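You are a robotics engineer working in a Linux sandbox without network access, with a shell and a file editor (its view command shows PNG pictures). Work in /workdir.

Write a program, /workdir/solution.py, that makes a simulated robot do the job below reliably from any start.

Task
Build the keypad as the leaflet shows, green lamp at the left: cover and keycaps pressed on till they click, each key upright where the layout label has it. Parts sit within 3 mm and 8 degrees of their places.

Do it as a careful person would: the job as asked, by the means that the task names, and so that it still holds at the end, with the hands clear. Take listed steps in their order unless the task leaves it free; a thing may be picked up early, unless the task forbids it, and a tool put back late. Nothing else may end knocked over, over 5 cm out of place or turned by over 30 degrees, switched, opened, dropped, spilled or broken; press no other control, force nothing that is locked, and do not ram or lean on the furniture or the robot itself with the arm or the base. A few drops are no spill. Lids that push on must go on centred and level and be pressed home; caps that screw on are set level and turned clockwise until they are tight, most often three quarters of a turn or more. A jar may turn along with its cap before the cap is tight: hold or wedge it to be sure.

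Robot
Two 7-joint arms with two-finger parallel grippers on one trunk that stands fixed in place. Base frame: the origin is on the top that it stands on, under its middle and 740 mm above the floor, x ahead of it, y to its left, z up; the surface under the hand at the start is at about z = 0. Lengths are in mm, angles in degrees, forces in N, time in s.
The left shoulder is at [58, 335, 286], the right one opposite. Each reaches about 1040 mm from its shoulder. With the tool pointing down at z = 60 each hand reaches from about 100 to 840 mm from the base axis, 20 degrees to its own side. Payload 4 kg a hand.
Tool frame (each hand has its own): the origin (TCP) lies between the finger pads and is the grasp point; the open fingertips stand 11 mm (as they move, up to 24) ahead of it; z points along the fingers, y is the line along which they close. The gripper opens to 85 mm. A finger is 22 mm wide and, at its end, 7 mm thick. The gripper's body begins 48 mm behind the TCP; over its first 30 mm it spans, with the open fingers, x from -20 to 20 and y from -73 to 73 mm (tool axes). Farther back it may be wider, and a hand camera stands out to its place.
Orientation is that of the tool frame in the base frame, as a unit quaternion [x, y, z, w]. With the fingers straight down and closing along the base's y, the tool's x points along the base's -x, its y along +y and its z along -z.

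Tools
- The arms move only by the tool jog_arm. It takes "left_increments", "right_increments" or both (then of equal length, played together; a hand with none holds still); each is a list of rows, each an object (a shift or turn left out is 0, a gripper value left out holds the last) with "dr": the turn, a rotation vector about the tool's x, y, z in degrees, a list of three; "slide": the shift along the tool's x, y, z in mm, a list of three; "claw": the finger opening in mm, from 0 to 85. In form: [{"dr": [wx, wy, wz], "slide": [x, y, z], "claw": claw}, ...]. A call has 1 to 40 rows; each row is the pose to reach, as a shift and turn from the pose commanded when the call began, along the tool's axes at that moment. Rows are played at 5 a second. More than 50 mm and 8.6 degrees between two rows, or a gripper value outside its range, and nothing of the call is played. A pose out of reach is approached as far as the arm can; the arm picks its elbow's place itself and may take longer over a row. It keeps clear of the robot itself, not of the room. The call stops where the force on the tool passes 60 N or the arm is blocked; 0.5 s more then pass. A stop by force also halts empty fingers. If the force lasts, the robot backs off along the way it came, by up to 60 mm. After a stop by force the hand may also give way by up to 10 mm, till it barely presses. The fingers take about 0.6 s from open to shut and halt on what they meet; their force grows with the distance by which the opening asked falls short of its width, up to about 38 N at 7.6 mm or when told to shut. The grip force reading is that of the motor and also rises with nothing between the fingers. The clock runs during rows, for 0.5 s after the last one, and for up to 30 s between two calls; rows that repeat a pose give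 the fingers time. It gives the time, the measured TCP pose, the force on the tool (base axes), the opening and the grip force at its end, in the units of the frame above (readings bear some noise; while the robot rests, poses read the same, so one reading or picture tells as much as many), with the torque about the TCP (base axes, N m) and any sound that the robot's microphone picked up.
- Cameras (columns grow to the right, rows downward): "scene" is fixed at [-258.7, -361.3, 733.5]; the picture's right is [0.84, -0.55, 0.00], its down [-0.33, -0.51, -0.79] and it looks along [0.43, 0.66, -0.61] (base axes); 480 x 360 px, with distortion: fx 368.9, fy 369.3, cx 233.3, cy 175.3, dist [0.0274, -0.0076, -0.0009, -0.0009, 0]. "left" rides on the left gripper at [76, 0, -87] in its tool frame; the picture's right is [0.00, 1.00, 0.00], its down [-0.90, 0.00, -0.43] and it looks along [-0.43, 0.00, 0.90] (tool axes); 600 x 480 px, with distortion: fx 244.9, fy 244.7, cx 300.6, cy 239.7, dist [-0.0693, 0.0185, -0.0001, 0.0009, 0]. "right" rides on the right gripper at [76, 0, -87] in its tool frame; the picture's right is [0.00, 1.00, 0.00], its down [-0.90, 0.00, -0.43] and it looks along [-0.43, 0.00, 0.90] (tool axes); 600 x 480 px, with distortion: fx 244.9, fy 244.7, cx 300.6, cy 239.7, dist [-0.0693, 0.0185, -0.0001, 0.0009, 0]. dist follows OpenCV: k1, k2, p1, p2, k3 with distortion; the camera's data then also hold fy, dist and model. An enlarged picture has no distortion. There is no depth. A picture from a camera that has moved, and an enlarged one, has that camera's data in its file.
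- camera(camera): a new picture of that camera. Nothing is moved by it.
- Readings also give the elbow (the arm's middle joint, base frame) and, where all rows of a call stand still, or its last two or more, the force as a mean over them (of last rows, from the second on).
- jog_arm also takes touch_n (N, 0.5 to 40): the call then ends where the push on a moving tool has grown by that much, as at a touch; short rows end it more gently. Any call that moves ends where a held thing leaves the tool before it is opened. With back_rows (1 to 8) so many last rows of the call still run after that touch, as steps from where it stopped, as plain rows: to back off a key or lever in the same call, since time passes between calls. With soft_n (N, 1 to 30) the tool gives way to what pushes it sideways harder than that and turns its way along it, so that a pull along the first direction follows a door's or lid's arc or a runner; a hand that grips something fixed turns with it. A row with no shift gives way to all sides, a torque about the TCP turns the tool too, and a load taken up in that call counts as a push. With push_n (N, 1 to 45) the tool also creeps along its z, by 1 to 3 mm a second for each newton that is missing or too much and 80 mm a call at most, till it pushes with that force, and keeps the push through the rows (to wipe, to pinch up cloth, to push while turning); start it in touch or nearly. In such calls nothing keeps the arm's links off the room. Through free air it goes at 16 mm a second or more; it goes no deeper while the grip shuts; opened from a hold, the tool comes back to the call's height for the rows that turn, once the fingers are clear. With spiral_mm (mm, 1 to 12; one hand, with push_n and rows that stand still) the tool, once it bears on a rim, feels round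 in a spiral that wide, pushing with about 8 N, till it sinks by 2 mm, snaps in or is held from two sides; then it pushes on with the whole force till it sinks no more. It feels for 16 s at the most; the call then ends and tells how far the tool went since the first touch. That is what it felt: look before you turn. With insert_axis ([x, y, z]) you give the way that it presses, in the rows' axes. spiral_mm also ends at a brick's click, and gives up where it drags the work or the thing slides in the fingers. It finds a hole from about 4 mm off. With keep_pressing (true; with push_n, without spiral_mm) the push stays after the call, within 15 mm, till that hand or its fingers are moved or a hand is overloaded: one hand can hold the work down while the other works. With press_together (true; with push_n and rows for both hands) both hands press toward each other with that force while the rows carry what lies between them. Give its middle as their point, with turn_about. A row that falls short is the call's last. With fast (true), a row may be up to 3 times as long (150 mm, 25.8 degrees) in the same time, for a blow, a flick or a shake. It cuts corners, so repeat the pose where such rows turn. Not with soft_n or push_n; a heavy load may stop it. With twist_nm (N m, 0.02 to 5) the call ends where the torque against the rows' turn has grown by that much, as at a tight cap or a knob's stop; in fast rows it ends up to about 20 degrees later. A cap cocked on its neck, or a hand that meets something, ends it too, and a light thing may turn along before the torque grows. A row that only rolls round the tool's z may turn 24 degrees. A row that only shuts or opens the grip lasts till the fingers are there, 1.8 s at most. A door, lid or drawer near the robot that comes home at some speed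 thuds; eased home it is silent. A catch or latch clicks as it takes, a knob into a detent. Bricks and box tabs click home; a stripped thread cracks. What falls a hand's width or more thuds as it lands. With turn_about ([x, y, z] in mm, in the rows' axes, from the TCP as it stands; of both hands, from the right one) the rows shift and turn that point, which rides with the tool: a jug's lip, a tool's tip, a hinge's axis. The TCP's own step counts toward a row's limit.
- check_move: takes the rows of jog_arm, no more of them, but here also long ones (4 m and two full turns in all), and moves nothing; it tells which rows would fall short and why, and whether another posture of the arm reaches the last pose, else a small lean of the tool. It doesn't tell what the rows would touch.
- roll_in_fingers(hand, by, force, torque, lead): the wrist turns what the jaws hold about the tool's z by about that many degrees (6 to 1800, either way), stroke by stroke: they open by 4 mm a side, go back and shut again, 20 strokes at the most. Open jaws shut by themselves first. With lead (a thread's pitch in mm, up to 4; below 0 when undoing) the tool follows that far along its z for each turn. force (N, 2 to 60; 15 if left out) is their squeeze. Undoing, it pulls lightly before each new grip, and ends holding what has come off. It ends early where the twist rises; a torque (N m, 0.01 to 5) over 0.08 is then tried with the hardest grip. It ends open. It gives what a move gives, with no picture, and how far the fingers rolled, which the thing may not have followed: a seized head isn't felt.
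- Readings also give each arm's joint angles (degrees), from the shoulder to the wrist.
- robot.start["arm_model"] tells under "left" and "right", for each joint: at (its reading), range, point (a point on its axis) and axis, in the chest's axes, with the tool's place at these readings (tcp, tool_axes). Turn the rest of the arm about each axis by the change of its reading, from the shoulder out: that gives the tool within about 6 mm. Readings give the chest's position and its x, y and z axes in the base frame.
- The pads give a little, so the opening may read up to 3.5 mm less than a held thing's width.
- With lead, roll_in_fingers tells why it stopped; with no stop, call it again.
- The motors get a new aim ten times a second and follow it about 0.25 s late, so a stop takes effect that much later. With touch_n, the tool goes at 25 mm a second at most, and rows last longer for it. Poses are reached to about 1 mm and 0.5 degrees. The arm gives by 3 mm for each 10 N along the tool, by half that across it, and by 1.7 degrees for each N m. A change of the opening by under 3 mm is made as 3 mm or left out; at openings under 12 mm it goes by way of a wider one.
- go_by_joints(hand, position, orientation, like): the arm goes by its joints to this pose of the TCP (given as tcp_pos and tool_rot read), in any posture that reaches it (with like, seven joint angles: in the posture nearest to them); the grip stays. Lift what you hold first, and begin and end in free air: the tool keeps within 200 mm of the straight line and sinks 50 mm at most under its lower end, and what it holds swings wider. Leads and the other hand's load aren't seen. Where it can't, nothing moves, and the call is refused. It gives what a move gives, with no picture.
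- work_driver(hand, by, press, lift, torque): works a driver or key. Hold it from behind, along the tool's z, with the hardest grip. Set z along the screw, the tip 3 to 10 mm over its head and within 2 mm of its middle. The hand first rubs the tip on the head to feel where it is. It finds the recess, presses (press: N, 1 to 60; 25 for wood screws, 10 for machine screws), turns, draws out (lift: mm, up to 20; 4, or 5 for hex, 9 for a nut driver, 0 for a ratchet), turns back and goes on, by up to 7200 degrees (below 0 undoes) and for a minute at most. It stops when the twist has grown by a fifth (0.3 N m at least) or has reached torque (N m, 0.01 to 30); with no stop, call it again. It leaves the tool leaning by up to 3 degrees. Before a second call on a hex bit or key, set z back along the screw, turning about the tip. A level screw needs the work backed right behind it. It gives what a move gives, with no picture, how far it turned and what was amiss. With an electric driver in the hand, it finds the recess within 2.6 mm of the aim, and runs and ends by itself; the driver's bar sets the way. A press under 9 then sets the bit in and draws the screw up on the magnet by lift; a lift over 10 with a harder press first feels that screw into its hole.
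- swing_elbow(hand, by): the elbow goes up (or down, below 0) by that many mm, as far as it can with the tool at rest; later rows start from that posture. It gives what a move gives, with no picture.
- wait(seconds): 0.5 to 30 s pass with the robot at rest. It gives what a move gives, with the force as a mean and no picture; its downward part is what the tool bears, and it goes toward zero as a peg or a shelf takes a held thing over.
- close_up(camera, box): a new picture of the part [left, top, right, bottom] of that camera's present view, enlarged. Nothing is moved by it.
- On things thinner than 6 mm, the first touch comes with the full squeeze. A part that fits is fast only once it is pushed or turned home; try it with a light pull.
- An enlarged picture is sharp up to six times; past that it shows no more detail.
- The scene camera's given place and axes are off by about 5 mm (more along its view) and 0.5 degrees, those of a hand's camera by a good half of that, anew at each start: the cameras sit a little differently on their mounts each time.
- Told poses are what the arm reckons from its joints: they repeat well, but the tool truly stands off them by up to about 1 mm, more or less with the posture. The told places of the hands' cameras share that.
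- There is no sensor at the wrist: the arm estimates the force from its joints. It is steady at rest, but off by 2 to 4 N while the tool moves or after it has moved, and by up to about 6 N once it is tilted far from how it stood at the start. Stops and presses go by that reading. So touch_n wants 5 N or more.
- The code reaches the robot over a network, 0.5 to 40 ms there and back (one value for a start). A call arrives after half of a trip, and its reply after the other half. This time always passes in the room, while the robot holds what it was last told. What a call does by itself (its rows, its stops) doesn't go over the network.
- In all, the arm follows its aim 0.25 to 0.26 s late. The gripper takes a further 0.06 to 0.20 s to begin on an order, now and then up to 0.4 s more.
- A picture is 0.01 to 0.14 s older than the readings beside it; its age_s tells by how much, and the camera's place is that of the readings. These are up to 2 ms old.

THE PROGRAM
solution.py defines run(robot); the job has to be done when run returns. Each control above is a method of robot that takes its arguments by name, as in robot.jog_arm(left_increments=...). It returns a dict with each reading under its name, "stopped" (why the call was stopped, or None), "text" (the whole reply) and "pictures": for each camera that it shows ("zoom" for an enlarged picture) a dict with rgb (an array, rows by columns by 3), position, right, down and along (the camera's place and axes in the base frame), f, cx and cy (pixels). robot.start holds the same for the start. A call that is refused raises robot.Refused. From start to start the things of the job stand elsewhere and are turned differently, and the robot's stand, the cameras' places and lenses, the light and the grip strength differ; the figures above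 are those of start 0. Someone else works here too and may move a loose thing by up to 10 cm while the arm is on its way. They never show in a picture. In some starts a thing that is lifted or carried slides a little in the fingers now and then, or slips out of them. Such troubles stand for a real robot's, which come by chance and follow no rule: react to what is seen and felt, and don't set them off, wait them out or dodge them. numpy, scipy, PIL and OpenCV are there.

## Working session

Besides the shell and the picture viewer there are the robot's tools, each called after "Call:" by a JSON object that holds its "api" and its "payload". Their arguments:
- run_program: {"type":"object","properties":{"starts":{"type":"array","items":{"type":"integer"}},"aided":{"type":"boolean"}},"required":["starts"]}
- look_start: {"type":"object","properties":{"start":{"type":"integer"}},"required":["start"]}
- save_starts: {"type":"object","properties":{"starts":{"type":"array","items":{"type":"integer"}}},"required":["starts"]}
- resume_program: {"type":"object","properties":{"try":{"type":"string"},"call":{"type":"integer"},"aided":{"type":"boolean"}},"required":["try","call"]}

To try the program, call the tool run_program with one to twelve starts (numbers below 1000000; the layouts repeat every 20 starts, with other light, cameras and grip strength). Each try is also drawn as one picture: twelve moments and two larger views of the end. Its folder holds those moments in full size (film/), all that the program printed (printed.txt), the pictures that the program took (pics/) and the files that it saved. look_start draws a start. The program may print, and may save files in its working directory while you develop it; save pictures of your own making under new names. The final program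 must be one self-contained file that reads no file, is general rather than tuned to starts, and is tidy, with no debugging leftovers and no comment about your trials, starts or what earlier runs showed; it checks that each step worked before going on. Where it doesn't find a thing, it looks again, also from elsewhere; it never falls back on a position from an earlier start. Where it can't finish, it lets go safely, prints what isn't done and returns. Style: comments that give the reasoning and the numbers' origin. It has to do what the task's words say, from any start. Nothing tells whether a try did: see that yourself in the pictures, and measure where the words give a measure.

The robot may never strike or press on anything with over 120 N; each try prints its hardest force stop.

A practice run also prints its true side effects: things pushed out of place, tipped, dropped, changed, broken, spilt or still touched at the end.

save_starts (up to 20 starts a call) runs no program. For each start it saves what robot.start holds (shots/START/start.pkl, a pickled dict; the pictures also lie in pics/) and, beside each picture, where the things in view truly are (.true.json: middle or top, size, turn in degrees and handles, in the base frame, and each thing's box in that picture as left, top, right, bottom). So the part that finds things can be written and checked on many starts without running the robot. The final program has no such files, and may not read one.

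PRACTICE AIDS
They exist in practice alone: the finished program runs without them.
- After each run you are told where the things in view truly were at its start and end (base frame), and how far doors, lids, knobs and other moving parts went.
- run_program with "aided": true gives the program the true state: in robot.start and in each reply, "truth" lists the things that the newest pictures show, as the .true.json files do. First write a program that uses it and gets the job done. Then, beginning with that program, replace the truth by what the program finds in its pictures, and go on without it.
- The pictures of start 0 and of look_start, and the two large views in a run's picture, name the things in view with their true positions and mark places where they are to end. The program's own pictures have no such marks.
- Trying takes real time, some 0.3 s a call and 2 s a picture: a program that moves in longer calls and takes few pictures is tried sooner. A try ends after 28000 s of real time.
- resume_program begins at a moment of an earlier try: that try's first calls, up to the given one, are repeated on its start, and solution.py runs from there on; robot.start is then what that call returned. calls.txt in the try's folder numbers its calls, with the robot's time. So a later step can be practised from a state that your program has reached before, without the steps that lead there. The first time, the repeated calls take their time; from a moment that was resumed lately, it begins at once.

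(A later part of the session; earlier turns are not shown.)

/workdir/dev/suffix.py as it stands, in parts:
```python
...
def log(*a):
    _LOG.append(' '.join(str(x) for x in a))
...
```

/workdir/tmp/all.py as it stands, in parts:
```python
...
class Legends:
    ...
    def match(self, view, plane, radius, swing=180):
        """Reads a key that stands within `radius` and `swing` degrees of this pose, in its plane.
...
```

```bash
cd /workdir; cat > dev/l.sh <<'EOF'
#!/bin/bash
# l.sh run from to : log lines between two call numbers
f=$(ls -d /workdir/runs/$1 | head -1)/log.txt
awk -v a=$2 -v b=$3 '{ if (match($0,/^   #[0-9]+/)) n=substr($0,5,RLENGTH-4)+0; if (n>=a && n<=b) print }' $f | sed -e 's/stopped in row \([0-9]*\) ([a-z]* hand): the force on the tool changed.*/TOUCH \1/' -e 's/  */ /g' | cut -c1-${4:-330}
EOF
chmod +x dev/l.sh; dev/l.sh 028_start1 100 108 600; echo; dev/l.sh 028_start12 110 118 600; echo; dev/l.sh 028_start8 288 292 600
```

```text
 #100 t=162.8 l 4 [ 319.5 237. 76.5 -180.11 -10.1 ] F [1.1, 0.6, 0.2] w 0.0 24.4 j [147, -49, 109, 129, 51, 55, -72] 
 #101 t=163.7 l 2 [ 319.7 237.1 69. -180.58 -9.98] F [0.1, 0.7, -0.4] w 0.0 24.4 j [148, -50, 111, 129, 53, 54, -73] 
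 #102 t=164.8 l 3 [ 319.6 237. 59.2 -180.12 -9.98] F [0.9, 1.3, 0.0] w 0.0 25.1 j [149, -50, 112, 130, 55, 53, -74] 
 #103 t=166.9 l 8 [ 319.9 237.4 54.8 -180.14 -9.76] F [-0.1, 4.5, 15.1] w 0.0 26.5 j [150, -51, 113, 130, 56, 52, -75] heard: snap
 #104 t=169.1 l 8 [ 319.7 236.9 68.7 -180.12 -9.87] F [0.9, 1.1, -0.9] w 0.0 25.1 j [148, -50, 111, 129, 53, 54, -74] 
== key 1 of the far row
 #105 t=171.3 l 10 [ 305.2 45.9 148.2 -180.21 -5.73] F [0.7, 1.5, -0.5] w 85.3 0.1 j [175, -54, 95, 112, 51, 72, -99] left hand out of reach, approached as far as the arm can: row 6 (row 6: joint 1 at its end (1 is at the shoulder); short by 24.0 mm and 0.0 degrees)
!! key 1 of the far row: the left arm fell short of its aim; trying again
 #106 t=172.2 l 2 [ 305.1 45.7 149.4 -180.21 -5.73] F [0.4, 0.7, -1.3] w 85.3 0.0 j [175, -54, 95, 112, 51, 73, -99] 
 #107 t=173.1 l 6 [ 306.7 45.7 150.5 -179.66 -5.27] F [1.0, 1.5, -0.3] w 85.3 0.1 j [176, -54, 94, 111, 52, 73, -100] left hand out of reach, approached as far as the arm can: row 2 (row 2: joint 1 at its end (1 is at the shoulder); short by 37.0 mm and 1.0 degrees)
!! key 1 of the far row: the left arm fell short of its aim; trying again
 #108 t=174.0 l 2 [ 306.6 45.7 151.4 -179.66 -5.27] F [0.1, 1.0, -0.7] w 85.3 0.0 j [176, -54, 94, 111, 52, 74, -100] 

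 #110 t=165.9 l 4 [ 320.4 287.3 75.9 -179.77 -9.98] F [0.0, 0.3, 0.6] w 0.0 35.1 j [153, -32, 139, 130, 30, 39, -37] 
 #111 t=166.8 l 2 [ 319.7 287.2 68.7 -179.77 -9.98] F [1.1, -0.3, 1.1] w 0.0 35.5 j [154, -33, 140, 130, 31, 38, -38] 
 #112 t=167.9 l 3 [ 320.7 286.8 58.2 -179.77 -9.98] F [0.0, 0.2, 0.6] w 0.0 35.8 j [155, -34, 142, 131, 33, 36, -40] 
 #113 t=170.0 l 8 [ 321. 287. 55.1 -179.89 -9.87] F [-1.0, -0.8, 17.8] w 0.0 33.5 j [156, -35, 142, 131, 34, 35, -41] heard: snap
 #114 t=172.1 l 8 [ 321.1 287.4 69. -179.77 -9.98] F [1.3, 0.7, -0.6] w 0.0 35.3 j [154, -33, 140, 130, 31, 38, -38] 
== key 1 of the far row
 #115 t=174.9 l 11 [ 252.1 58.5 155.4 -179.52 -5.16] F [0.9, 1.2, 0.8] w 85.3 0.0 j [175, -50, 91, 120, 49, 69, -107] left hand out of reach, approached as far as the arm can: row 7 (row 7: joint 1 at its end (1 is at the shoulder); short by 16.0 mm and 0.0 degrees)
!! key 1 of the far row: the left arm fell short of its aim; trying again
 #116 t=175.8 l 2 [ 252.3 58.8 156.2 -179.52 -5.05] F [1.0, -0.4, -0.2] w 85.3 0.0 j [175, -50, 91, 120, 49, 69, -107] 
 #117 t=176.7 l 6 [ 253.1 58.5 156.2 -179.52 -5.16] F [0.3, 0.4, -0.3] w 85.3 0.0 j [175, -50, 91, 119, 49, 69, -107] left hand out of reach, approached as far as the arm can: row 2 (row 2: joint 1 at its end (1 is at the shoulder); short by 34.0 mm and 1.0 degrees)
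!! key 1 of the far row: the left arm fell short of its aim; trying again
 #118 t=177.6 l 2 [ 253. 58.4 156.9 -179.52 -5.05] F [0.3, 0.4, -0.5] w 85.3 0.1 j [175, -50, 91, 119, 49, 69, -107] 

 #288 close_up [142, 20, 465, 279]
 keys {8: 0.93, 9: 0.76, 10: 0.97, 11: 0.95, 12: 0.96, 13: 0.84, 14: 0.82, 15: 0.82} gain [0.9 0.9 0.9]
 #289 t=469.0 l 7 [160.5 445.1 220.2 -0.34 9.87] F [1.4, -0.4, 0.8] w 85.2 0.0 j [-5, -12, 27, 134, 11, 65, -155] 
 #290 close_up [162, 53, 438, 273]
 keys {8: 0.93, 9: 0.73, 10: 0.97, 11: 0.95, 12: 0.96, 13: 0.84, 14: 0.82, 15: 0.82} gain [0.9 0.9 0.9]
 #291 t=479.1 l 26 [ 15.4 462.4 205. -157.22 17.4 ] F [1.0, -0.4, 0.4] w 85.2 0.1 j [-77, -22, 48, 142, -1, 56, 100] left hand out of reach, approached as far as the arm can: row 22 (row 22: the arm would meet the robot's body; short by 9.0 mm and 7.0 degrees)
!! key 8 of the far row: the left arm fell short of its aim; trying again
 #292 t=480.1 l 2 [ 15.1 462.7 205.8 -157.13 17.37] F [0.7, -0.7, 0.1] w 85.2 0.1 j [-79, -22, 47, 141, -2, 57, 101] 
```

```bash
cd /workdir; dev/l.sh 028_start3 52 111 260
```

```text
 #52 t=90.6 l 10 [ 289.4 582. 101.2 -180. 10.21] F [0.4, 0.0, -0.7] w 85.3 0.0 j [75, -38, 114, 131, 51, 35, 3] 
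 #53 close_up [81, 0, 525, 354]
 measure dome sheet 8 [348.02 583.64 27.45 -89.49 0.25 -0.16] ('vs guess', array([-2.49, -3.66, -1.66, 0.1 , 0.19, -0.1 ])) [([350.0, 584.0, 31.0], -89.0, 0, [28.0, 34.0])]
 sight_jig [-0. 0. 0. 0.]
 #54 t=94.4 l 15 [ 348.9 536.5 72.4 -269.46 -20.2 ] F [1.4, 1.9, -1.5] w 64.5 0.1 j [114, -47, 116, 133, 81, 62, 33] 
 #55 close_up [112, 58, 491, 361]
 measure dome sheet 5 [347.65 585.24 27.55 -89.59 0.2 -0.22] ('vs guess', array([-1.6 , -0.35, 0.09, -0.11, -0.04, -0.06])) [([350.0, 584.0, 31.0], -89.0, 0, [28.0, 34.0])]
 #56 t=97.0 l 10 [ 348.2 539. 49. -269.4 -20.28] F [1.3, 0.7, -0.3] w 64.5 0.0 j [116, -50, 119, 134, 88, 62, 28] 
 #57 t=98.6 l 2 [ 348.1 538.8 49.8 -269.41 -20.44] F [1.3, 1.0, 1.7] w 25.5 6.5 j [116, -50, 119, 134, 88, 62, 28] 
 #58 t=100.1 l 5 [ 348.5 539.2 61.6 -269.42 -20.36] F [1.2, 1.2, -2.0] w 25.5 6.4 j [115, -48, 117, 134, 85, 62, 30] 
 #59 t=102.6 l 10 [ 321.2 239.8 58. -271.01 -19.87] F [1.2, 1.3, -1.4] w 25.5 7.0 j [172, -50, 118, 130, 64, 66, -10] 
 #60 close_up [72, 32, 512, 385]
 measure dome sheet 6 [321.62 286.87 35.49 -91.11 -0.26 -0.78] ('vs guess', array([-0.86, -0.28, 0.2 , -0.11, -0.13, -0.44])) [([323.0, 285.0, 38.0], -91.0, 1, [34.0, 43.0])]
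 sight_jig [-0. -0.25 -0.04 -0.02]
 #61 t=103.7 l 2 [ 324. 240.7 57.6 -270.32 -20.2 ] F [-0.2, 0.4, -1.6] w 25.5 6.6 j [172, -50, 118, 130, 64, 66, -10] 
 #62 t=104.6 l 2 [ 323.2 240. 56.4 -270.48 -20.2 ] F [-0.1, 0.6, -2.0] w 25.5 6.6 j [172, -50, 118, 130, 64, 66, -10] 
 #63 t=105.5 l 2 [ 322.7 239.2 57.1 -270.48 -20.2 ] F [0.9, 1.1, -1.7] w 25.5 6.5 j [173, -50, 118, 130, 64, 66, -10] 
 #64 t=106.4 l 2 [ 323.2 239.9 57.2 -270.48 -19.87] F [1.0, 1.8, -0.6] w 25.5 6.7 j [172, -50, 118, 130, 64, 66, -10] 
 #65 t=107.4 l 2 [ 323.5 240. 51.1 -270.99 -20.2 ] F [-0.2, 1.1, -0.6] w 25.5 6.3 j [173, -51, 119, 130, 65, 66, -11] 
 #66 t=108.3 l 2 [ 323.5 240.1 51. -270.51 -20.2 ] F [1.0, -0.1, -2.2] w 25.5 7.3 j [173, -51, 119, 130, 65, 66, -11] 
 #67 t=109.2 l 2 [ 321.9 239.8 50.7 -270.51 -20.2 ] F [1.5, 0.2, -1.2] w 25.5 7.1 j [173, -51, 119, 130, 65, 66, -11] 
 #68 t=110.2 l 2 [ 323.4 240. 50.6 -270.52 -19.79] F [-0.7, 1.0, -1.6] w 25.5 6.5 j [172, -51, 119, 130, 65, 66, -10] 
 #69 t=111.7 l 2 [ 323.4 240. 50.6 -270.52 -19.79] F [-0.7, 1.0, -1.4] w 61.9 0.1 j [172, -51, 119, 130, 65, 66, -10] 
 #70 t=113.2 l 5 [ 323.3 239.6 65.8 -270.53 -19.71] F [2.1, 0.4, -1.9] w 62.4 0.1 j [171, -49, 117, 130, 62, 67, -8] 
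 #71 t=116.7 l 15 [ 280. 286.7 105.5 -179.78 -3.09] F [1.1, 0.5, -0.8] w 85.3 0.1 j [138, -24, 118, 141, 36, 36, -50] 
 #72 close_up [69, 0, 539, 375]
 measure dome sheet 8 [322.52 284.96 23.49 -90.51 0.03 5.85] ('vs guess', array([ 2.08, -0.77, 2.76, 0.13, 0.03, 5.85])) [([324.0, 284.0, 28.0], -90.0, 10, [21.0, 35.0])]
 sight_jig [-1.43 -0.23 0.04 0.01]
 #73 t=120.3 l 15 [320.3 331.4 68.3 -90.65 -20.12] F [-0.4, -0.3, 0.3] w 64.5 0.2 j [122, -34, 138, 137, 8, 24, -77] 
 #74 close_up [119, 57, 503, 364]
 measure dome sheet 5 [324.05 284.47 24.3 -90.63 -0.33 6.03] ('vs guess', array([ 0.48, 1.61, 0.65, -0.08, -0.37, 0.19])) [([324.0, 284.0, 28.0], -90.0, 10, [21.0, 35.0])]
 #75 t=122.9 l 10 [321.8 331. 45.5 -90.83 -20.04] F [0.3, 0.3, 0.0] w 64.0 0.1 j [126, -38, 142, 138, 11, 19, -78] 
 #76 t=125.2 l 2 [322.5 331.3 47. -90.67 -20.52] F [-1.1, -0.1, 3.8] w 23.7 12.5 j [125, -38, 142, 138, 10, 20, -78] 
 #77 t=126.2 l 5 [322.7 331.1 56.1 -90.67 -20.52] F [-1.2, 0.2, -0.5] w 22.1 0.1 j [124, -37, 140, 137, 10, 21, -78] stopped in row 4 (left hand): the held thing left the tool; the commanded pose is now the measured one
!! laying the dome sheet: stopped in row 4 (left hand): the held thing left the tool; the commanded pose is now the measured one; trying again
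 #78 t=127.6 l 2 [322.6 330.9 56.2 -90.6 -20.62] F [-0.1, 1.0, -0.7] w 61.9 0.0 j [124, -37, 140, 137, 10, 21, -78] 
 #79 t=128.9 l 4 [322.3 331.1 90. -90.57 -20.62] F [-0.7, 0.8, -1.7] w 61.9 0.1 j [118, -31, 133, 136, 6, 29, -76] 
 #80 t=132.6 l 15 [ 278.8 285.1 107. -179.89 -2.86] F [-0.5, 1.0, -1.0] w 85.3 0.0 j [136, -24, 116, 141, 36, 36, -50] 
 #81 close_up [60, 0, 545, 387]
 measure dome sheet 8 [313.39 282.8 23.38 92.96 0.89 -0.47] ('vs guess', array([-0.1 , 1.13, -0.11, -0.04, 0.89, -0.47])) [([315.0, 283.0, 27.0], -87.0, 2, [21.0, 33.0])]
 sight_jig [-1.48 -0.2 -0.07 0.01]
 #82 t=136.5 l 14 [ 314.9 237.9 69. -267.11 -11.05] F [1.1, 1.7, -0.1] w 64.0 0.1 j [161, -46, 112, 134, 63, 58, -8] 
 #83 close_up [99, 68, 496, 386]
 measure dome sheet 5 [313.78 284.66 23.54 -87.1 -1.04 0.49] ('vs guess', array([-1.84, 0.48, 0.18, -0.07, -0.14, 0.02])) [([315.0, 283.0, 27.0], -87.0, 2, [21.0, 33.0])]
 #84 t=139.1 l 10 [ 316.7 240.6 45.3 -267.02 -11.03] F [0.2, 0.6, -1.9] w 64.0 0.1 j [164, -49, 117, 135, 69, 56, -12] 
 #85 t=140.6 l 2 [ 316.5 241.1 46.5 -267.17 -10.96] F [0.0, -0.1, -0.8] w 23.9 13.1 j [163, -49, 116, 135, 69, 56, -12] 
 #86 t=141.6 l 5 [ 315.4 240.8 50.1 -267.16 -10.88] F [0.2, -2.1, 5.0] w 24.7 1.3 j [163, -48, 116, 135, 68, 56, -11] stopped in row 2 (left hand): the held thing left the tool; the commanded pose is now the measured one
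!! laying the dome sheet: stopped in row 2 (left hand): the held thing left the tool; the commanded pose is now the measured one; trying again
 #87 t=143.4 l 2 [ 315.6 241. 50. -267.16 -11.04] F [1.6, 1.0, -1.5] w 62.4 0.0 j [163, -48, 116, 135, 68, 56, -11] 
 #88 t=144.7 l 4 [ 315.1 241.2 88.9 -267.16 -10.88] F [0.4, -0.3, -0.7] w 62.4 0.1 j [158, -44, 108, 133, 59, 60, -5] 
 #89 t=147.8 l 13 [ 355. 294.1 106.2 -344.94 -2.89] F [1.0, 0.2, -0.3] w 85.3 0.1 j [132, -59, 86, 134, 67, 72, 81] 
 #90 close_up [64, 0, 528, 371]
 measure dome sheet 8 [306.59 286.28 20.12 88.82 0.23 0.67] ('vs guess', array([ 2.49, -1.2 , -3.26, -1.18, 0.23, 0.67])) [([308.0, 284.0, 24.0], -90.0, 0, [21.0, 26.0])]
 sight_jig [-0. -0.8 -0.38 -0.11]
 #91 t=151.4 l 13 [ 305.9 237.9 66. -271.18 -27.99] F [0.1, 0.5, -0.4] w 64.5 0.1 j [176, -66, 102, 128, 65, 92, -25] 
 #92 close_up [124, 51, 481, 336]
 measure dome sheet 5 [307.39 286.13 20.66 -91.19 0.28 -0.48] ('vs guess', array([ 0.14, 0.79, 0.54, -0. , 0.51, 0.19])) [([308.0, 284.0, 24.0], -90.0, 0, [21.0, 26.0])]
 #93 t=154.0 l 10 [ 307.3 237.2 42.1 -271.18 -27.99] F [1.4, 0.3, -0.6] w 64.5 0.1 j [175, -78, 97, 129, 71, 102, -31] 
 #94 t=156.4 l 2 [ 307.9 236. 48.8 -271.49 -28.33] F [0.9, -1.0, 17.4] w 24.7 4.1 j [176, -78, 96, 128, 70, 102, -31] 
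 #95 t=157.6 l 5 [ 306.8 237.3 54.4 -271.22 -27.97] F [1.5, 1.4, -3.0] w 24.4 0.3 j [175, -74, 98, 128, 68, 98, -29] stopped in row 5 (left hand): the held thing left the tool; the commanded pose is now the measured one
!! laying the dome sheet: stopped in row 5 (left hand): the held thing left the tool; the commanded pose is now the measured one; trying again
 #96 t=158.8 l 2 [ 306.8 237.3 54.5 -271.3 -27.99] F [1.6, 1.4, -3.2] w 62.4 0.1 j [175, -74, 98, 128, 68, 99, -29] 
 #97 t=160.1 l 4 [ 306.3 237.5 89.9 -271.3 -27.99] F [1.5, -0.8, -2.4] w 62.4 0.1 j [174, -70, 94, 127, 63, 100, -27] 
 #98 t=163.4 l 14 [ 264.8 297.3 104.3 -194.94 -3.34] F [-0.4, 1.3, -0.5] w 85.3 0.1 j [131, -58, 80, 144, 59, 71, -77] 
 #99 close_up [78, 0, 536, 366]
 measure dome sheet 8 [306.2 286.93 20.01 -90.48 0.3 -0.36] ('vs guess', array([-0.64, -0.41, -0.11, 0.7 , 0.52, 0.31])) [([309.0, 286.0, 24.0], -90.0, 0, [21.0, 26.0])]
 sight_jig [-0.08 -1.27 0.19 -0. ]
 #100 t=167.4 l 17 [307.3 335.6 65.8 -90.47 -27.66] F [-2.7, -1.4, -0.8] w 64.5 0.1 j [99, -62, 104, 138, 53, 42, -123] 
 #101 close_up [118, 52, 476, 338]
 measure dome sheet 5 [307.11 285.78 19.87 -90.53 -0.13 -0.33] ('vs guess', array([ 1.15, 0.92, -0.13, -0.05, -0.44, 0.03])) [([309.0, 286.0, 24.0], -90.0, 0, [21.0, 26.0])]
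 #102 t=170.1 l 10 [307.5 334.6 41.4 -90.51 -28.31] F [-0.3, 0.3, 0.8] w 64.5 0.1 j [101, -65, 109, 138, 58, 40, -124] 
 #103 t=171.4 l 2 [308. 335.5 48.4 -90.47 -28.15] F [-3.1, 2.1, 24.0] w 22.9 5.1 j [100, -64, 108, 137, 57, 40, -124] 
 #104 t=172.8 l 5 [307.5 334.6 53.3 -90.67 -28.15] F [-1.7, -0.6, -0.2] w 24.4 0.0 j [100, -64, 106, 137, 56, 41, -123] stopped in row 5 (left hand): the held thing left the tool; the commanded pose is now the measured one
!! laying the dome sheet: stopped in row 5 (left hand): the held thing left the tool; the commanded pose is now the measured one; trying again
 #105 t=174.1 l 2 [307.5 334.6 53.3 -90.67 -28.15] F [-1.7, -0.7, -0.2] w 62.4 0.1 j [100, -64, 106, 137, 56, 41, -123] 
 #106 t=175.4 l 4 [307.5 335. 90.3 -90.67 -28.15] F [0.3, -0.4, -1.5] w 62.4 0.1 j [97, -61, 99, 136, 47, 46, -120] 
 #107 t=179.2 l 15 [ 282.6 286.3 111.1 -179.92 -15.98] F [-0.4, 0.9, -1.3] w 85.3 0.1 j [134, -63, 87, 130, 51, 78, -78] 
 #108 close_up [52, 0, 551, 399]
 measure dome sheet 8 [306.04 282.68 20.69 -91.01 0.39 -1.12] ('vs guess', array([ 4.25, -0.13, 0.7 , -0.52, 0.09, -0.76])) [([308.0, 283.0, 24.0], -90.0, 0, [21.0, 26.0])]
 sight_jig [-1.28 -0.91 -0.03 0.01]
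 #109 t=182.8 l 15 [307.2 327.1 66.3 -91.06 -11.69] F [-1.0, 0.8, 0.7] w 64.5 0.1 j [114, -48, 106, 142, 62, 39, -146] 
 #110 close_up [99, 65, 499, 385]
 measure dome sheet 5 None [([308.0, 283.0, 24.0], -90.0, 0, [21.0, 26.0])]
!! laying the dome sheet: the dome sheet is no longer where it was; trying again
 #111 t=184.0 l 3 [307.7 327.3 89.9 -90.97 -11.69] F [-1.2, -0.4, -0.6] w 64.5 0.0 j [111, -46, 100, 140, 55, 43, -141] 
!! Stopped: laying the dome sheet did not work in 6 tries. Not done: laying the dome sheet, laying the cover, pressing the cover on, key 1 of the far row, key 2 of the far row, key 3 of the far row, key 4 of the far row, key 5 of the far row, key 6 of the far 
```

```bash
cd /workdir; dev/l.sh 028_start1 1 50 200 | grep -v "^ measure\|close_up"; echo; dev/l.sh 028_start10 55 75 250
```

```text
 #1 camera 
 #2 camera 
 #3 t=1.0 l 2 [522.3 450.9 330.2 -0. -0.11] F [0.5, -0.1, -0.4] w 85.3 0.1 j [17, 29, 54, 74, -23, 88, -145] 
 #4 t=1.9 r 2 [ 375.2 -19.4 330.2 -359.77 -0.11] F [0.1, 1.2, -1.3] w 85.3 0.1 j [42, 18, -3, 80, 1, 82, 135] 
 #5 t=7.7 r 26 [ 179.6 -660.7 329.9 -180.11 0.11] F [0.1, 0.6, -1.0] w 85.3 0.1 j [-16, 8, 63, 97, -8, 79, 81] 
 #6 t=13.0 l 24 [ 285.9 331.8 307.3 -165.05 -2.8 ] F [1.0, 0.4, -1.2] w 85.3 0.0 j [34, -11, 29, 115, 4, 77, -21] 
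 #7 camera 
== calibrating on the jig
 #8 t=15.4 l 8 [ 264.9 237.1 150.7 -179.77 -3.32] F [1.8, 1.1, 0.6] w 85.3 0.1 j [41, 6, 20, 136, -4, 42, -18] 
 #10 t=21.2 l 26 [327.3 236.1 150.1 -0.11 -3.21] F [1.8, -0.3, -1.0] w 85.3 0.1 j [17, 9, -4, 131, 3, 37, 157] 
 #12 t=24.9 l 15 [ 297. 242.8 263.6 -270.33 -2.84] F [1.7, 0.6, -0.6] w 85.3 0.2 j [21, -4, -2, 119, 3, 66, 66] 
 calibrate [-2.15 1.14 4.38 -0.04 -0.1 -0.06] [323.65 237.55 0.01 -90.05 0. 0. ]
 #14 t=28.2 l 13 [ 309.4 253.7 92.7 -345.03 10.25] F [0.4, 0.8, -0.4] w 85.3 0.1 j [11, 23, 0, 129, -7, 38, 159] 
== laying the back plate
 #16 t=32.7 l 17 [ 115. 610.2 88.7 -239.75 -2.77] F [1.3, 1.7, -0.2] w 85.3 0.1 j [-60, 20, 22, 136, -14, 24, 152] 
 sight_jig [-0. 0. 0. 0.]
 #18 t=36.3 l 15 [ 174. 597.7 48.7 -147.57 -19.46] F [0.6, -0.6, -1.2] w 63.2 0.1 j [-22, 47, 53, 120, -32, 50, 64] 
!! laying the back plate: the back plate is no longer where it was; trying again
 #20 t=37.7 l 4 [ 174.5 598.3 90.3 -147.59 -19.54] F [0.6, 0.8, -0.7] w 63.2 0.1 j [-19, 42, 59, 119, -27, 56, 61] 
 #21 t=41.4 l 14 [ 91.7 617.7 108.8 -225.08 10.1 ] F [0.9, 1.2, -1.5] w 85.3 0.1 j [-75, 22, 21, 126, -21, 43, 157] 
 #23 t=43.8 l 9 [ 72.7 574.1 301.2 -180. 9.76] F [0.2, 0.7, -0.9] w 85.3 0.0 j [-67, -9, 27, 116, -6, 73, 96] 
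 #24 camera 
 #25 t=46.5 l 9 [ 151.3 654.3 108.2 -225.01 10.13] F [0.8, -0.7, -0.5] w 85.3 0.0 j [-67, 26, 20, 119, -23, 46, 148] 
 sight_jig [-0. 0. 0. 0.]
 #27 t=49.9 l 14 [ 233.9 636.1 48.8 -147.23 -27.39] F [0.4, 0.1, -0.9] w 63.2 0.0 j [-22, 56, 52, 100, -28, 68, 51] 
 #29 t=52.5 l 10 [ 233.2 635.3 24.7 -147.33 -27.74] F [1.1, 0.7, 0.4] w 63.2 0.1 j [-23, 58, 50, 100, -29, 65, 51] 
 #30 t=53.8 l 2 [ 233.4 635.3 24.8 -147.33 -27.74] F [1.5, 0.2, 0.7] w 55.9 35.1 j [-23, 58, 50, 100, -29, 65, 51] 
 #31 t=55.3 l 5 [ 233.5 635.8 36.9 -147.22 -27.63] F [0.4, 0.8, -0.9] w 55.9 35.1 j [-22, 57, 50, 100, -28, 66, 51] 
 #32 t=58.5 l 13 [323.2 283.1 51.3 -90.39 -27.99] F [2.2, -1.1, -2.7] w 55.9 35.4 j [18, 46, 56, 139, -70, 66, 6] 
 sight_jig [ 0.67 0.51 -0.12 -0.02]
 #34 t=59.5 l 2 [324.6 282.5 49.5 -89.9 -28.25] F [1.7, -0.3, -2.3] w 55.9 35.4 j [18, 46, 56, 139, -71, 66, 7] 
 #35 t=60.4 l 2 [325.1 281.8 49.8 -90.47 -28.49] F [1.6, 0.2, -2.1] w 55.9 34.5 j [18, 46, 56, 138, -70, 66, 6] 
 #36 t=61.3 l 2 [325.1 281.8 49.9 -90.47 -28.49] F [1.7, 0.2, -2.1] w 55.9 34.8 j [18, 46, 56, 138, -70, 66, 6] 
 #37 t=62.2 l 2 [325.8 281.2 49.7 -89.96 -28.49] F [1.2, 0.8, -2.5] w 55.9 34.9 j [18, 46, 56, 139, -71, 66, 7] 
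 #38 t=66.8 l 23 [325. 282.3 38. -89.86 -28.56] F [1.0, 0.3, -1.8] w 55.9 34.5 j [17, 48, 54, 139, -73, 66, 9] TOUCH 20
 #39 t=68.0 l 2 [325.8 281.4 38. -90.04 -28.31] F [1.4, -0.8, -0.6] w 64.0 0.1 j [17, 48, 54, 139, -74, 66, 9] 
 #40 t=69.5 l 5 [325.4 281.6 52.9 -90.04 -28.31] F [2.2, 0.1, -2.2] w 64.0 0.1 j [18, 45, 56, 139, -71, 66, 6] 
 #41 t=73.0 l 15 [ 280.9 236.7 99. -179.66 -3.09] F [1.0, 2.2, -0.2] w 85.3 0.1 j [65, 22, 56, 139, -33, 36, 18] 
 sight_jig [ 0.32 0.25 -0.14 0.01]
== laying the circuit sheet
 #43 t=77.7 l 8 [ 229. 238.2 301.5 -180.21 9.98] F [0.6, 1.3, -0.7] w 85.3 0.0 j [88, -28, 26, 126, 22, 77, -69] 
 #44 camera 
 #45 t=81.0 l 12 [ 368.8 527.4 100.4 -180.25 9.98] F [1.2, -0.3, -1.5] w 85.3 0.1 j [89, -63, 89, 128, 73, 66, -36] 
 sight_jig [-0.09 0.13 -0.04 -0.01]
 #47 t=84.6 l 15 [ 430.7 484.7 71.7 -270.93 -20.03] F [0.0, 1.0, -0.3] w 64.0 0.0 j [124, -68, 97, 122, 84, 90, 28] 
 #49 t=87.2 l 10 [ 431.1 484. 47.3 -270.94 -19.62] F [-0.7, 0.9, 0.3] w 64.0 0.0 j [125, -70, 100, 122, 87, 89, 27] 
 #50 t=88.3 l 2 [ 431.1 484. 47.4 -270.94 -19.62] F [-0.9, 0.8, 0.5] w 48.9 16.7 j [125, -70, 100, 122, 87, 89, 27] 

 #55 close_up [67, 0, 528, 369]
 measure circuit sheet 8 [323.75 338.02 19.9 -90.36 0.03 0.33] ('vs guess', array([-0.09, -0.53, 0.12, -0.04, 0.03, 0.33])) [([324.0, 338.0, 20.0], -90.0, 0, [20.0, 21.0])]
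 sight_jig [-0.24 0.11 -0.11 -0.01]
== laying the dome sheet
 measure dome sheet 8 [351.41 632.65 28.05 90.77 -0.16 -0.12] ('vs guess', array([-1.39, 0.88, 0.05, 0.77, -0.16, -0.12])) [([350.0, 634.0, 31.0], -89.0, 0, [28.0, 34.0])]
 #56 t=102.9 l 10 [ 288.9 633.3 99.6 -179.77 10.1 ] F [1.4, -0.4, -1.9] w 85.1 0.0 j [-86, 30, -35, 121, 17, 29, 41] 
 #57 close_up [80, 0, 517, 349]
 measure dome sheet 8 [349.8 634.02 27.87 -89.27 0.07 0.04] ('vs guess', array([-1.39, -1.59, -0.18, -0.03, -0.09, -0.08])) [([350.0, 634.0, 31.0], -89.0, 0, [28.0, 34.0])]
 sight_jig [-0.48 0. -0.15 -0.01]
 #58 t=106.9 l 15 [ 350.4 585.7 74. -269.12 -20.21] F [-1.3, 0.7, 0.4] w 64.1 0.0 j [-51, 34, -33, 127, 71, 39, 50] 
 #59 close_up [110, 65, 476, 358]
 measure dome sheet 5 [350.53 634.28 27.24 -89.28 0.07 -0.02] ('vs guess', array([-0.24, 0.73, -0.63, -0.01, -0.01, -0.05])) [([350.0, 634.0, 31.0], -89.0, 0, [28.0, 34.0])]
 #60 t=109.6 l 11 [ 351.5 588.6 49.1 -269.62 -19.95] F [-0.9, 0.4, 0.0] w 64.1 0.1 j [-50, 37, -30, 128, 78, 36, 44] 
 #61 t=111.5 l 2 [ 351.5 588.2 49. -269.53 -19.96] F [-1.1, 0.3, -0.4] w 24.1 7.6 j [-49, 37, -30, 128, 78, 36, 44] 
 #62 t=111.8 l 5 [ 351.5 588.3 48.9 -269.53 -19.96] F [-1.1, 0.2, -0.5] w 25.2 5.4 j [-49, 37, -30, 128, 78, 36, 44] stopped in row 1 (left hand): the held thing left the tool; the commanded pose is now the measured one
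!! laying the dome sheet: stopped in row 1 (left hand): the held thing left the tool; the commanded pose is now the measured one; trying again
 #63 t=113.1 l 4 [ 351.3 587.3 60.9 -269.53 -19.96] F [-1.3, 0.5, -0.5] w 25.2 4.7 j [-51, 36, -32, 127, 75, 38, 47] 
 #64 t=117.4 l 19 [ 351.5 588.2 48.7 -269.53 -19.96] F [-1.1, 1.0, -0.7] w 25.2 4.9 j [-50, 38, -31, 128, 79, 37, 43] 
 #65 t=118.7 l 2 [ 351.5 588.2 48.7 -269.53 -19.96] F [-1.1, 1.0, -0.5] w 61.9 0.1 j [-50, 38, -31, 128, 79, 37, 43] 
 #66 t=120.0 l 4 [ 351.5 587.9 90.3 -269.63 -20.03] F [-0.2, 0.8, -1.3] w 61.9 0.0 j [-54, 32, -35, 126, 67, 39, 55] 
 #67 t=123.5 l 15 [ 288.3 634.5 99.7 -179.89 9.87] F [0.4, 0.4, 0.3] w 84.8 0.0 j [-86, 30, -35, 121, 18, 30, 40] 
 #68 close_up [80, 0, 517, 349]
 measure dome sheet 8 [350.45 634.64 27.79 -89.15 0.03 0.01] ('vs guess', array([-0.61, 0.66, -0.08, 0.12, -0.04, -0.03])) [([351.0, 635.0, 31.0], -89.0, 0, [28.0, 34.0])]
 sight_jig [-0.34 -0.01 -0.1 -0.01]
 #69 t=127.3 l 15 [350.3 681. 73.5 -89.31 -20.03] F [0.9, 0.6, -1.1] w 64.1 0.1 j [-62, 47, -8, 85, -6, 65, -32] 
 #70 close_up [106, 59, 479, 358]
 measure dome sheet 5 [350.66 634.87 27.69 -89.14 -0.1 0.13] ('vs guess', array([-0.22, 0.21, -0.11, 0. , -0.13, 0.12])) [([351.0, 635.0, 31.0], -89.0, 0, [28.0, 34.0])]
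 #71 t=129.8 l 10 [349.8 681. 49.1 -89.3 -20.2] F [1.7, 0.0, -1.4] w 64.1 0.0 j [-62, 50, -8, 86, -6, 62, -30] 
 #72 t=131.1 l 2 [349.9 681.7 50.8 -89.04 -19.87] F [3.0, 2.0, 0.7] w 24.1 8.3 j [-63, 49, -8, 86, -6, 62, -31] 
 #73 t=132.7 l 5 [349.8 681.1 61.2 -89.05 -19.95] F [1.3, 0.6, -1.9] w 24.1 8.0 j [-62, 48, -8, 86, -6, 63, -31] 
 #74 t=135.2 l 10 [323.7 384.8 58.5 -90.16 -20.36] F [1.2, 0.0, -0.4] w 24.1 8.2 j [-44, 32, -17, 131, -18, 29, -44] 
 #75 close_up [82, 39, 509, 381]
 measure dome sheet 6 [323.87 337.78 35.58 -90.22 -0.31 0.05] ('vs guess', array([-0.02, 0.29, -0.21, -0.06, 0.06, 0.02])) [([324.0, 338.0, 39.0], -90.0, 0, [35.0, 42.0])]
 sight_jig [-0.17 0.18 -0.2 -0. ]
```

```bash
cd /workdir; dev/l.sh 028_start4 208 246 230; echo; dev/l.sh 028_start7 210 225 230; dev/l.sh 028_start11 84 104 200;  dev/l.sh 028_start11 163 170 200
```

```text
 #208 t=314.3 l 10 [ 334.1 274.4 83.9 -180.34 -12.17] F [-0.3, 1.6, -0.4] w 0.0 32.0 j [54, 42, 66, 125, -43, 58, 40] 
== key 6 of the far row
 #209 t=316.9 l 10 [ 266.7 -22.2 55.7 -182.09 -11.82] F [-0.3, 2.1, -0.5] w 32.0 0.1 j [89, 52, 60, 107, -56, 68, -1] 
 #210 close_up [242, 201, 365, 299]
 read 5 0.90 other 0.75 [262.64 -21.6 4. -91.82 0. 0. ] vs guess [0.24 0.49 0.69] [([262.0, -21.0, 12.0], -92.0, 0, [4.0, 19.0])]
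 #211 t=319.3 l 9 [ 265.5 -21.6 36.7 -182.09 -11.82] F [-0.1, 1.9, 1.1] w 32.0 0.1 j [88, 54, 58, 108, -58, 66, 0] 
 #212 t=320.6 l 2 [ 265.4 -21.7 36.8 -182.09 -11.82] F [-0.1, 1.8, 1.4] w 16.8 44.0 j [88, 54, 58, 108, -58, 66, 0] 
 #213 t=322.1 l 5 [ 266.1 -21.6 49. -182.09 -11.71] F [0.1, 1.9, -1.3] w 16.8 43.8 j [89, 53, 59, 108, -56, 67, -1] 
 #214 t=324.6 l 10 [ 339.3 248.3 71.4 -179.99 -12.17] F [0.6, 1.1, 0.4] w 16.3 43.5 j [56, 44, 64, 124, -46, 58, 38] 
 #215 close_up [242, 218, 373, 323]
 read 5 0.66 other 0.56 [337.86 248.19 38.61 -90.52 -0.12 -0.17] vs guess [ 0.04 1.52 -0.54] [([336.0, 248.0, 45.0], -90.0, 2, [37.0, 52.0])]
 #216 t=325.6 l 2 [ 339.5 246.7 70.7 -179.53 -12.17] F [0.8, 1.2, 0.3] w 16.3 43.9 j [56, 44, 64, 124, -46, 58, 38] 
 #217 t=326.5 l 2 [ 338.9 247.2 71.5 -179.41 -12.17] F [1.1, 1.8, -0.1] w 16.3 43.7 j [56, 44, 64, 124, -46, 58, 38] 
 #218 t=327.4 l 2 [ 338.9 247.1 70.6 -179.45 -11.93] F [1.0, 1.3, 0.7] w 16.3 43.3 j [57, 44, 64, 124, -46, 58, 38] 
 #219 t=328.7 l 10 [ 338.9 247. 70.6 -179.45 -11.93] F [0.8, 1.8, 0.5] w 16.3 44.1 j [57, 44, 64, 124, -46, 58, 38] TOUCH 4
 #220 t=329.8 l 2 [ 338.9 246.9 70.6 -179.92 -11.93] F [0.3, 1.9, 0.2] w 22.1 0.0 j [57, 44, 64, 124, -46, 58, 38] 
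 #221 t=331.3 l 5 [ 338.3 247.6 89.1 -179.91 -11.93] F [0.3, 1.1, -1.0] w 22.1 0.0 j [58, 42, 66, 124, -43, 60, 36] 
 #222 close_up [245, 188, 366, 285]
 read 5 0.07 other 0.13 [340. 244.07 31.02 -91.54 0. 0. ] vs guess [ 3.23 2.39 -1.42] [([338.0, 247.0, 39.0], -94.0, 0, [31.0, 46.0])]
!! key 6 of the far row: the keycap did not settle on its stem; trying again
 #223 t=332.3 l 2 [ 338.3 247.6 90.1 -179.92 -11.93] F [0.9, 1.8, -1.9] w 22.1 0.0 j [58, 42, 66, 124, -43, 60, 35] 
 #224 t=335.8 l 15 [338.2 249.8 82.2 -89.81 -12.1 ] F [-1.0, 0.6, 1.7] w 32.0 0.1 j [56, 47, 82, 137, -67, 67, -18] 
 #225 close_up [242, 197, 365, 295]
 read 5 0.77 other 0.68 [337.94 246.7 30.02 -95.25 0. 0. ] vs guess [ 0.6 0.33 -5.13] [([338.0, 247.0, 39.0], -94.0, 0, [31.0, 46.0])]
 #226 t=338.2 l 9 [337.9 249.8 62.5 -95.32 -11.88] F [-1.4, 1.2, 1.0] w 32.0 0.1 j [54, 50, 78, 137, -69, 66, -12] 
 #227 t=339.5 l 2 [338. 249.8 62.5 -95.32 -11.88] F [-0.8, 0.8, 0.9] w 16.8 44.1 j [54, 50, 78, 137, -69, 66, -12] 
 #228 t=341.0 l 5 [338.3 249.6 74.2 -95.49 -12.04] F [0.9, 0.5, 0.6] w 16.8 43.6 j [55, 48, 80, 136, -67, 67, -14] 
 #229 t=342.3 l 4 [336.8 251.1 72.8 -90.05 -12.09] F [-0.6, 0.8, 0.6] w 16.8 43.2 j [55, 49, 81, 138, -69, 67, -16] 
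 #230 close_up [242, 219, 372, 323]
 read 5 0.03 other 0.18 [338.77 249.56 40.34 -89.44 -0.09 0.25] vs guess [-1.67 1.83 0.62] [([337.0, 249.0, 49.0], -90.0, 1, [42.0, 57.0])]
!! key 6 of the far row: the keycap is not seen in the fingers; trying again
 #231 t=343.7 l 4 [338.3 249.7 74.3 -95.32 -11.63] F [-0.2, 0.3, 0.2] w 16.8 44.2 j [55, 48, 80, 136, -67, 66, -14] 
 #232 t=347.9 l 19 [338.3 249.4 64.8 -95.32 -11.63] F [0.6, -0.2, 1.8] w 16.8 43.7 j [54, 49, 78, 137, -69, 66, -13] TOUCH 19
 #233 t=349.1 l 2 [338.3 249.4 64.8 -95.32 -11.63] F [0.8, -0.4, 1.5] w 21.6 0.1 j [54, 49, 78, 137, -69, 66, -13] 
 #234 t=350.1 l 3 [338.3 249.8 89.7 -95.32 -11.63] F [-0.1, 1.4, -0.3] w 21.6 0.0 j [57, 46, 82, 135, -63, 67, -17] 
 #235 t=351.9 l 6 [337.8 244.9 82.4 -90.24 9.9 ] F [0.2, 0.9, 1.1] w 31.5 0.0 j [79, 59, 91, 132, -58, 63, -45] 
 #236 close_up [241, 215, 367, 316]
 read 5 0.89 other 0.75 [337.84 247.43 30.02 -89.85 0. 0. ] vs guess [-0.13 0.23 0.27] [([338.0, 248.0, 39.0], -90.0, 0, [31.0, 46.0])]
 #237 t=354.3 l 9 [337.2 244.9 62.4 -89.76 9.74] F [0.7, 1.7, -0.2] w 31.5 0.0 j [78, 61, 87, 133, -62, 62, -43] 
 #238 t=355.6 l 2 [337.4 244.8 62.7 -89.76 9.82] F [0.9, 1.3, 0.8] w 16.8 44.0 j [78, 61, 87, 133, -62, 62, -43] 
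 #239 t=357.1 l 5 [337.7 244.6 74.3 -89.76 9.74] F [0.6, 1.2, -0.8] w 16.8 44.0 j [79, 59, 89, 132, -59, 62, -45] 
 #240 t=358.4 l 4 [337.6 245. 72.6 -90.23 10.06] F [-0.6, 0.9, 0.8] w 16.8 43.3 j [79, 60, 89, 132, -60, 62, -44] 
 #241 close_up [235, 224, 375, 336]
 read 5 0.86 other 0.70 [337.38 247.4 39.93 -91.03 0.06 -0.18] vs guess [ 0.37 -0.13 -0.81] [([338.0, 248.0, 49.0], -91.0, 1, [41.0, 57.0])]
 #242 t=359.4 l 2 [337.5 245. 70.8 -89.19 10.47] F [1.3, 0.9, -0.1] w 16.8 43.7 j [79, 60, 89, 132, -60, 62, -45] 
 #243 t=360.3 l 2 [338.4 244.7 70.9 -89.13 9.73] F [1.0, -0.1, -0.2] w 16.8 43.9 j [78, 60, 89, 132, -60, 62, -44] 
 #244 t=361.2 l 2 [337.3 245.1 70.5 -89.42 9.9 ] F [-0.5, 1.0, -0.5] w 16.8 43.9 j [78, 60, 89, 132, -60, 62, -44] 
 #245 t=362.1 l 2 [338.2 244.7 70.7 -89.42 9.9 ] F [-0.9, 1.3, -0.6] w 16.8 43.6 j [78, 60, 89, 132, -60, 62, -44] 
 #246 t=364.6 l 10 [338.3 244.3 64.9 -89.42 9.9 ] F [0.5, 0.9, 1.2] w 16.8 43.5 j [78, 60, 88, 132, -61, 62, -44] 

 #210 t=348.2 r 11 [ 180.6 -320.2 56.5 -180.25 -31.94] F [-0.2, -1.0, 1.7] w 31.8 0.1 j [-36, 50, -54, 136, 38, 52, -52] 
 #211 close_up [238, 190, 349, 279]
 read 3 0.93 other 0.54 [ 173.97 -318.35 4. -92.25 0. 0. ] vs guess [-0.73 1.95 -1.76] [([171.0, -318.0, 12.0], -92.0, 0, [4.0, 19.0])]
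 #212 t=350.7 r 9 [ 181.9 -318.2 37.5 -182.03 -31.94] F [0.0, -1.2, 1.3] w 31.8 0.2 j [-34, 53, -51, 136, 41, 49, -55] 
 #213 t=351.8 r 2 [ 182.2 -318. 37.5 -182.03 -31.94] F [-0.6, 0.1, 2.1] w 16.6 28.0 j [-34, 53, -51, 136, 41, 49, -55] 
 #214 t=353.3 r 5 [ 182.7 -318.4 48.8 -182.03 -31.94] F [0.3, -0.7, 0.0] w 16.6 27.6 j [-36, 51, -53, 136, 39, 51, -54] 
 #215 t=355.8 r 10 [ 296.7 -49.4 72.7 -180.47 -32.05] F [0.7, 0.3, 1.5] w 16.6 27.9 j [4, 60, -55, 96, 23, 67, -64] 
 #216 close_up [234, 216, 354, 312]
 read 3 0.53 other 0.37 [287.76 -49.33 39.22 -89.22 -0.02 -0.05] vs guess [-0. -0.67 1.26] [([285.0, -50.0, 47.0], -88.0, 0, [40.0, 55.0])]
 #217 t=356.8 r 2 [ 297.6 -49.3 71.5 -180.94 -31.94] F [0.7, 0.2, 1.6] w 16.6 27.8 j [4, 60, -55, 96, 23, 66, -64] 
 #218 t=357.7 r 2 [ 297.2 -49.6 71.1 -180.94 -31.94] F [0.9, -0.9, 1.7] w 16.6 27.6 j [4, 60, -55, 96, 23, 66, -64] 
 #219 t=358.6 r 2 [ 297.1 -49.1 71. -181.56 -31.94] F [-0.3, -0.1, 2.0] w 16.6 27.9 j [4, 60, -55, 97, 23, 66, -65] 
 #220 t=359.5 r 2 [ 296.1 -49.5 70.9 -180.94 -31.94] F [-0.5, -0.7, 1.5] w 16.6 27.0 j [4, 60, -55, 97, 23, 66, -64] 
 #221 t=361.7 r 10 [ 296.5 -49.6 69.1 -180.94 -31.94] F [0.7, 0.4, 2.2] w 16.6 27.7 j [4, 60, -55, 97, 23, 66, -64] TOUCH 9
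 #222 t=362.9 r 2 [ 296.5 -49.6 69.1 -180.94 -31.94] F [0.7, 0.4, 1.5] w 22.6 0.1 j [4, 60, -55, 97, 23, 66, -64] 
 #223 t=364.4 r 5 [ 296.1 -50. 87.5 -180.94 -31.94] F [-0.5, -1.1, 1.2] w 22.6 0.0 j [3, 58, -56, 96, 22, 68, -64] 
 #224 close_up [238, 183, 348, 271]
 read 3 0.25 other 0.38 [286.94 -43.3 30.63 -71.93 0. 0. ] vs guess [-5.87 -1.11 18. ] [([281.0, -48.0, 41.0], -93.0, 25, [30.0, 51.0])]
!! key 4 of the far row: the keycap did not settle on its stem; trying again
 #225 t=365.4 r 2 [ 296.5 -49.2 89.5 -180.94 -31.94] F [0.1, -0.9, 0.7] w 22.6 0.1 j [3, 58, -56, 96, 22, 68, -64] 
 #84 t=135.0 l 2 [ 325.7 294.1 58.9 -270.59 -20.03] F [-1.7, 0.2, -1.7] w 56.0 33.5 j [162, -48, 118, 135, 68, 64, -6] 
 #85 t=135.9 l 2 [ 325.7 294. 58.8 -270.59 -20.03] F [-1.7, 0.2, -1.6] w 56.0 33.9 j [162, -48, 118, 135, 68, 64, -6] 
 #86 t=141.2 l 24 [ 325.6 293.4 44.1 -270.57 -20.11] F [-1.7, 0.1, 2.2] w 56.0 33.8 j [164, -50, 120, 135, 71, 63, -9] 
 #87 t=142.5 l 2 [ 325.6 293.6 43. -270.25 -20.11] F [-2.0, -0.4, -0.5] w 64.4 0.1 j [164, -50, 120, 135, 71, 63, -9] 
 #88 t=144.0 l 5 [ 325.2 293.4 58.4 -270.25 -20.11] F [-1.4, 0.6, -1.9] w 64.4 0.0 j [163, -48, 118, 135, 68, 64, -6] 
 #89 t=147.5 l 15 [ 282.8 338.1 108. -180.24 -2.75] F [-0.4, -1.7, -0.5] w 85.3 0.0 j [124, -24, 116, 141, 37, 37, -38] 
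 #90 close_up [53, 0, 552, 399]
 measure cover 8 [325.8 337.09 20.24 -90.15 0.63 0.37] ('vs guess', array([ 1.02, -0.19, 0.47, -0.02, 0.63, 0.37])) [([325.0, 338.0, 29.0], -90.0, 0, [21.0, 37.0])]
 sight_jig [ 0.15 0.1 -0.43 -0.03]
== pressing the cover on
 #91 t=149.0 l 4 [ 321.5 337.4 76.1 -179.99 -10.21] F [0.8, -1.7, -0.2] w 0.0 27.8 j [136, -37, 125, 130, 42, 46, -42] 
 #92 t=149.9 l 2 [ 320.9 337.2 68.9 -180.11 -10.21] F [-0.3, -2.8, -1.2] w 0.0 27.4 j [137, -38, 128, 131, 42, 44, -42] 
 #93 t=151.0 l 3 [ 322.1 337.4 58.8 -180.11 -10.21] F [-0.8, -1.0, -0.2] w 0.0 27.4 j [139, -39, 129, 131, 44, 43, -44] 
 #94 t=153.1 l 8 [ 322.4 337.5 55.4 -180.13 -9.87] F [-3.3, -0.8, 16.3] w 0.0 24.3 j [139, -39, 130, 132, 46, 42, -45] heard: snap
 #95 t=155.2 l 8 [ 322.3 337.1 68.7 -180.12 -9.98] F [-1.1, -0.2, -4.4] w 0.0 27.8 j [137, -38, 127, 131, 43, 44, -43] heard: pop
 #96 t=156.1 l 2 [ 321.3 337.6 68.6 -180.12 -9.98] F [-1.1, -0.9, -3.7] w 0.0 27.2 j [137, -38, 127, 131, 43, 44, -43] 
 #97 t=157.2 l 3 [ 321.7 337.7 58.6 -180.11 -10.1 ] F [-0.5, -1.2, -0.3] w 0.0 27.5 j [139, -39, 129, 131, 45, 43, -44] 
 #98 t=159.7 l 10 [ 322.1 337.8 55.4 -180.22 -9.87] F [-4.2, -0.8, 24.1] w 0.0 24.0 j [139, -40, 130, 132, 46, 42, -45] heard: snap
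 #99 t=162.0 l 9 [ 321.7 337.6 68.6 -180.09 -10.1 ] F [-0.4, -0.6, -0.9] w 0.0 26.9 j [137, -38, 128, 131, 42, 44, -42] heard: pop
 #100 t=162.9 l 2 [ 321.7 337.4 68.5 -180.13 -9.87] F [-0.4, -0.3, -1.1] w 0.0 27.4 j [138, -38, 128, 131, 43, 44, -42] 
 #101 t=164.0 l 3 [ 321.5 336.9 59.6 -180.09 -10.1 ] F [-1.4, -1.2, -0.6] w 0.0 27.3 j [138, -39, 129, 131, 44, 42, -43] 
 #102 t=166.9 l 12 [ 321.7 336.3 55.3 -180.23 -9.76] F [-5.6, -1.7, 34.2] w 0.0 23.6 j [139, -39, 130, 132, 46, 41, -45] heard: snap
 #103 t=169.4 l 10 [ 321.7 336.9 69.1 -180.08 -10.1 ] F [0.1, -2.0, -2.0] w 0.0 26.8 j [137, -38, 127, 131, 43, 44, -42] heard: pop
!! pressing the cover on: the cover did not click; trying again
 #104 t=170.5 l 3 [ 321.4 336.7 90.4 -180.09 -10.1 ] F [-0.7, 0.4, -2.4] w 0.0 27.7 j [134, -36, 123, 130, 39, 48, -39] 
 #163 t=266.9 l 10 [ 321.9 337. 68.3 -180.1 -9.76] F [-1.5, -0.3, -3.0] w 0.0 27.2 j [137, -38, 128, 131, 43, 43, -42] heard: pop
!! pressing the cover on: the cover did not click; trying again
 #164 t=268.0 l 3 [ 322.4 336.8 90.1 -180.22 -9.76] F [-1.5, -1.9, -2.2] w 0.0 27.0 j [134, -35, 123, 130, 39, 47, -39] 
 #165 t=269.4 l 4 [ 320.9 337.8 76.6 -180.12 -10.21] F [-0.4, -1.7, -1.6] w 0.0 27.4 j [136, -37, 126, 130, 41, 46, -41] 
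 #166 t=270.3 l 2 [ 321.4 336.7 68.5 -180.21 -9.76] F [-0.5, -1.4, 0.5] w 0.0 26.8 j [137, -38, 127, 131, 43, 44, -43] 
 #167 t=271.4 l 3 [ 321.7 337.4 58.8 -180.12 -10.21] F [-0.5, -1.2, 0.1] w 0.0 27.0 j [139, -39, 130, 131, 44, 42, -43] 
 #168 t=273.5 l 8 [ 322.1 337.8 56. -180.13 -9.98] F [-4.1, -1.1, 18.1] w 0.0 23.8 j [140, -39, 130, 131, 45, 42, -44] 
 #169 t=274.8 l 4 [ 322. 337.8 55. -180.13 -9.98] F [-5.2, -1.2, 24.4] w 0.0 24.3 j [140, -39, 131, 132, 45, 42, -44] heard: snap
 #170 t=277.1 l 9 [ 323. 337.7 69.2 -180.12 -10.21] F [-1.1, -0.5, -2.7] w 0.0 27.3 j [138, -38, 128, 131, 42, 44, -42] 
== key 1 of the far row
```

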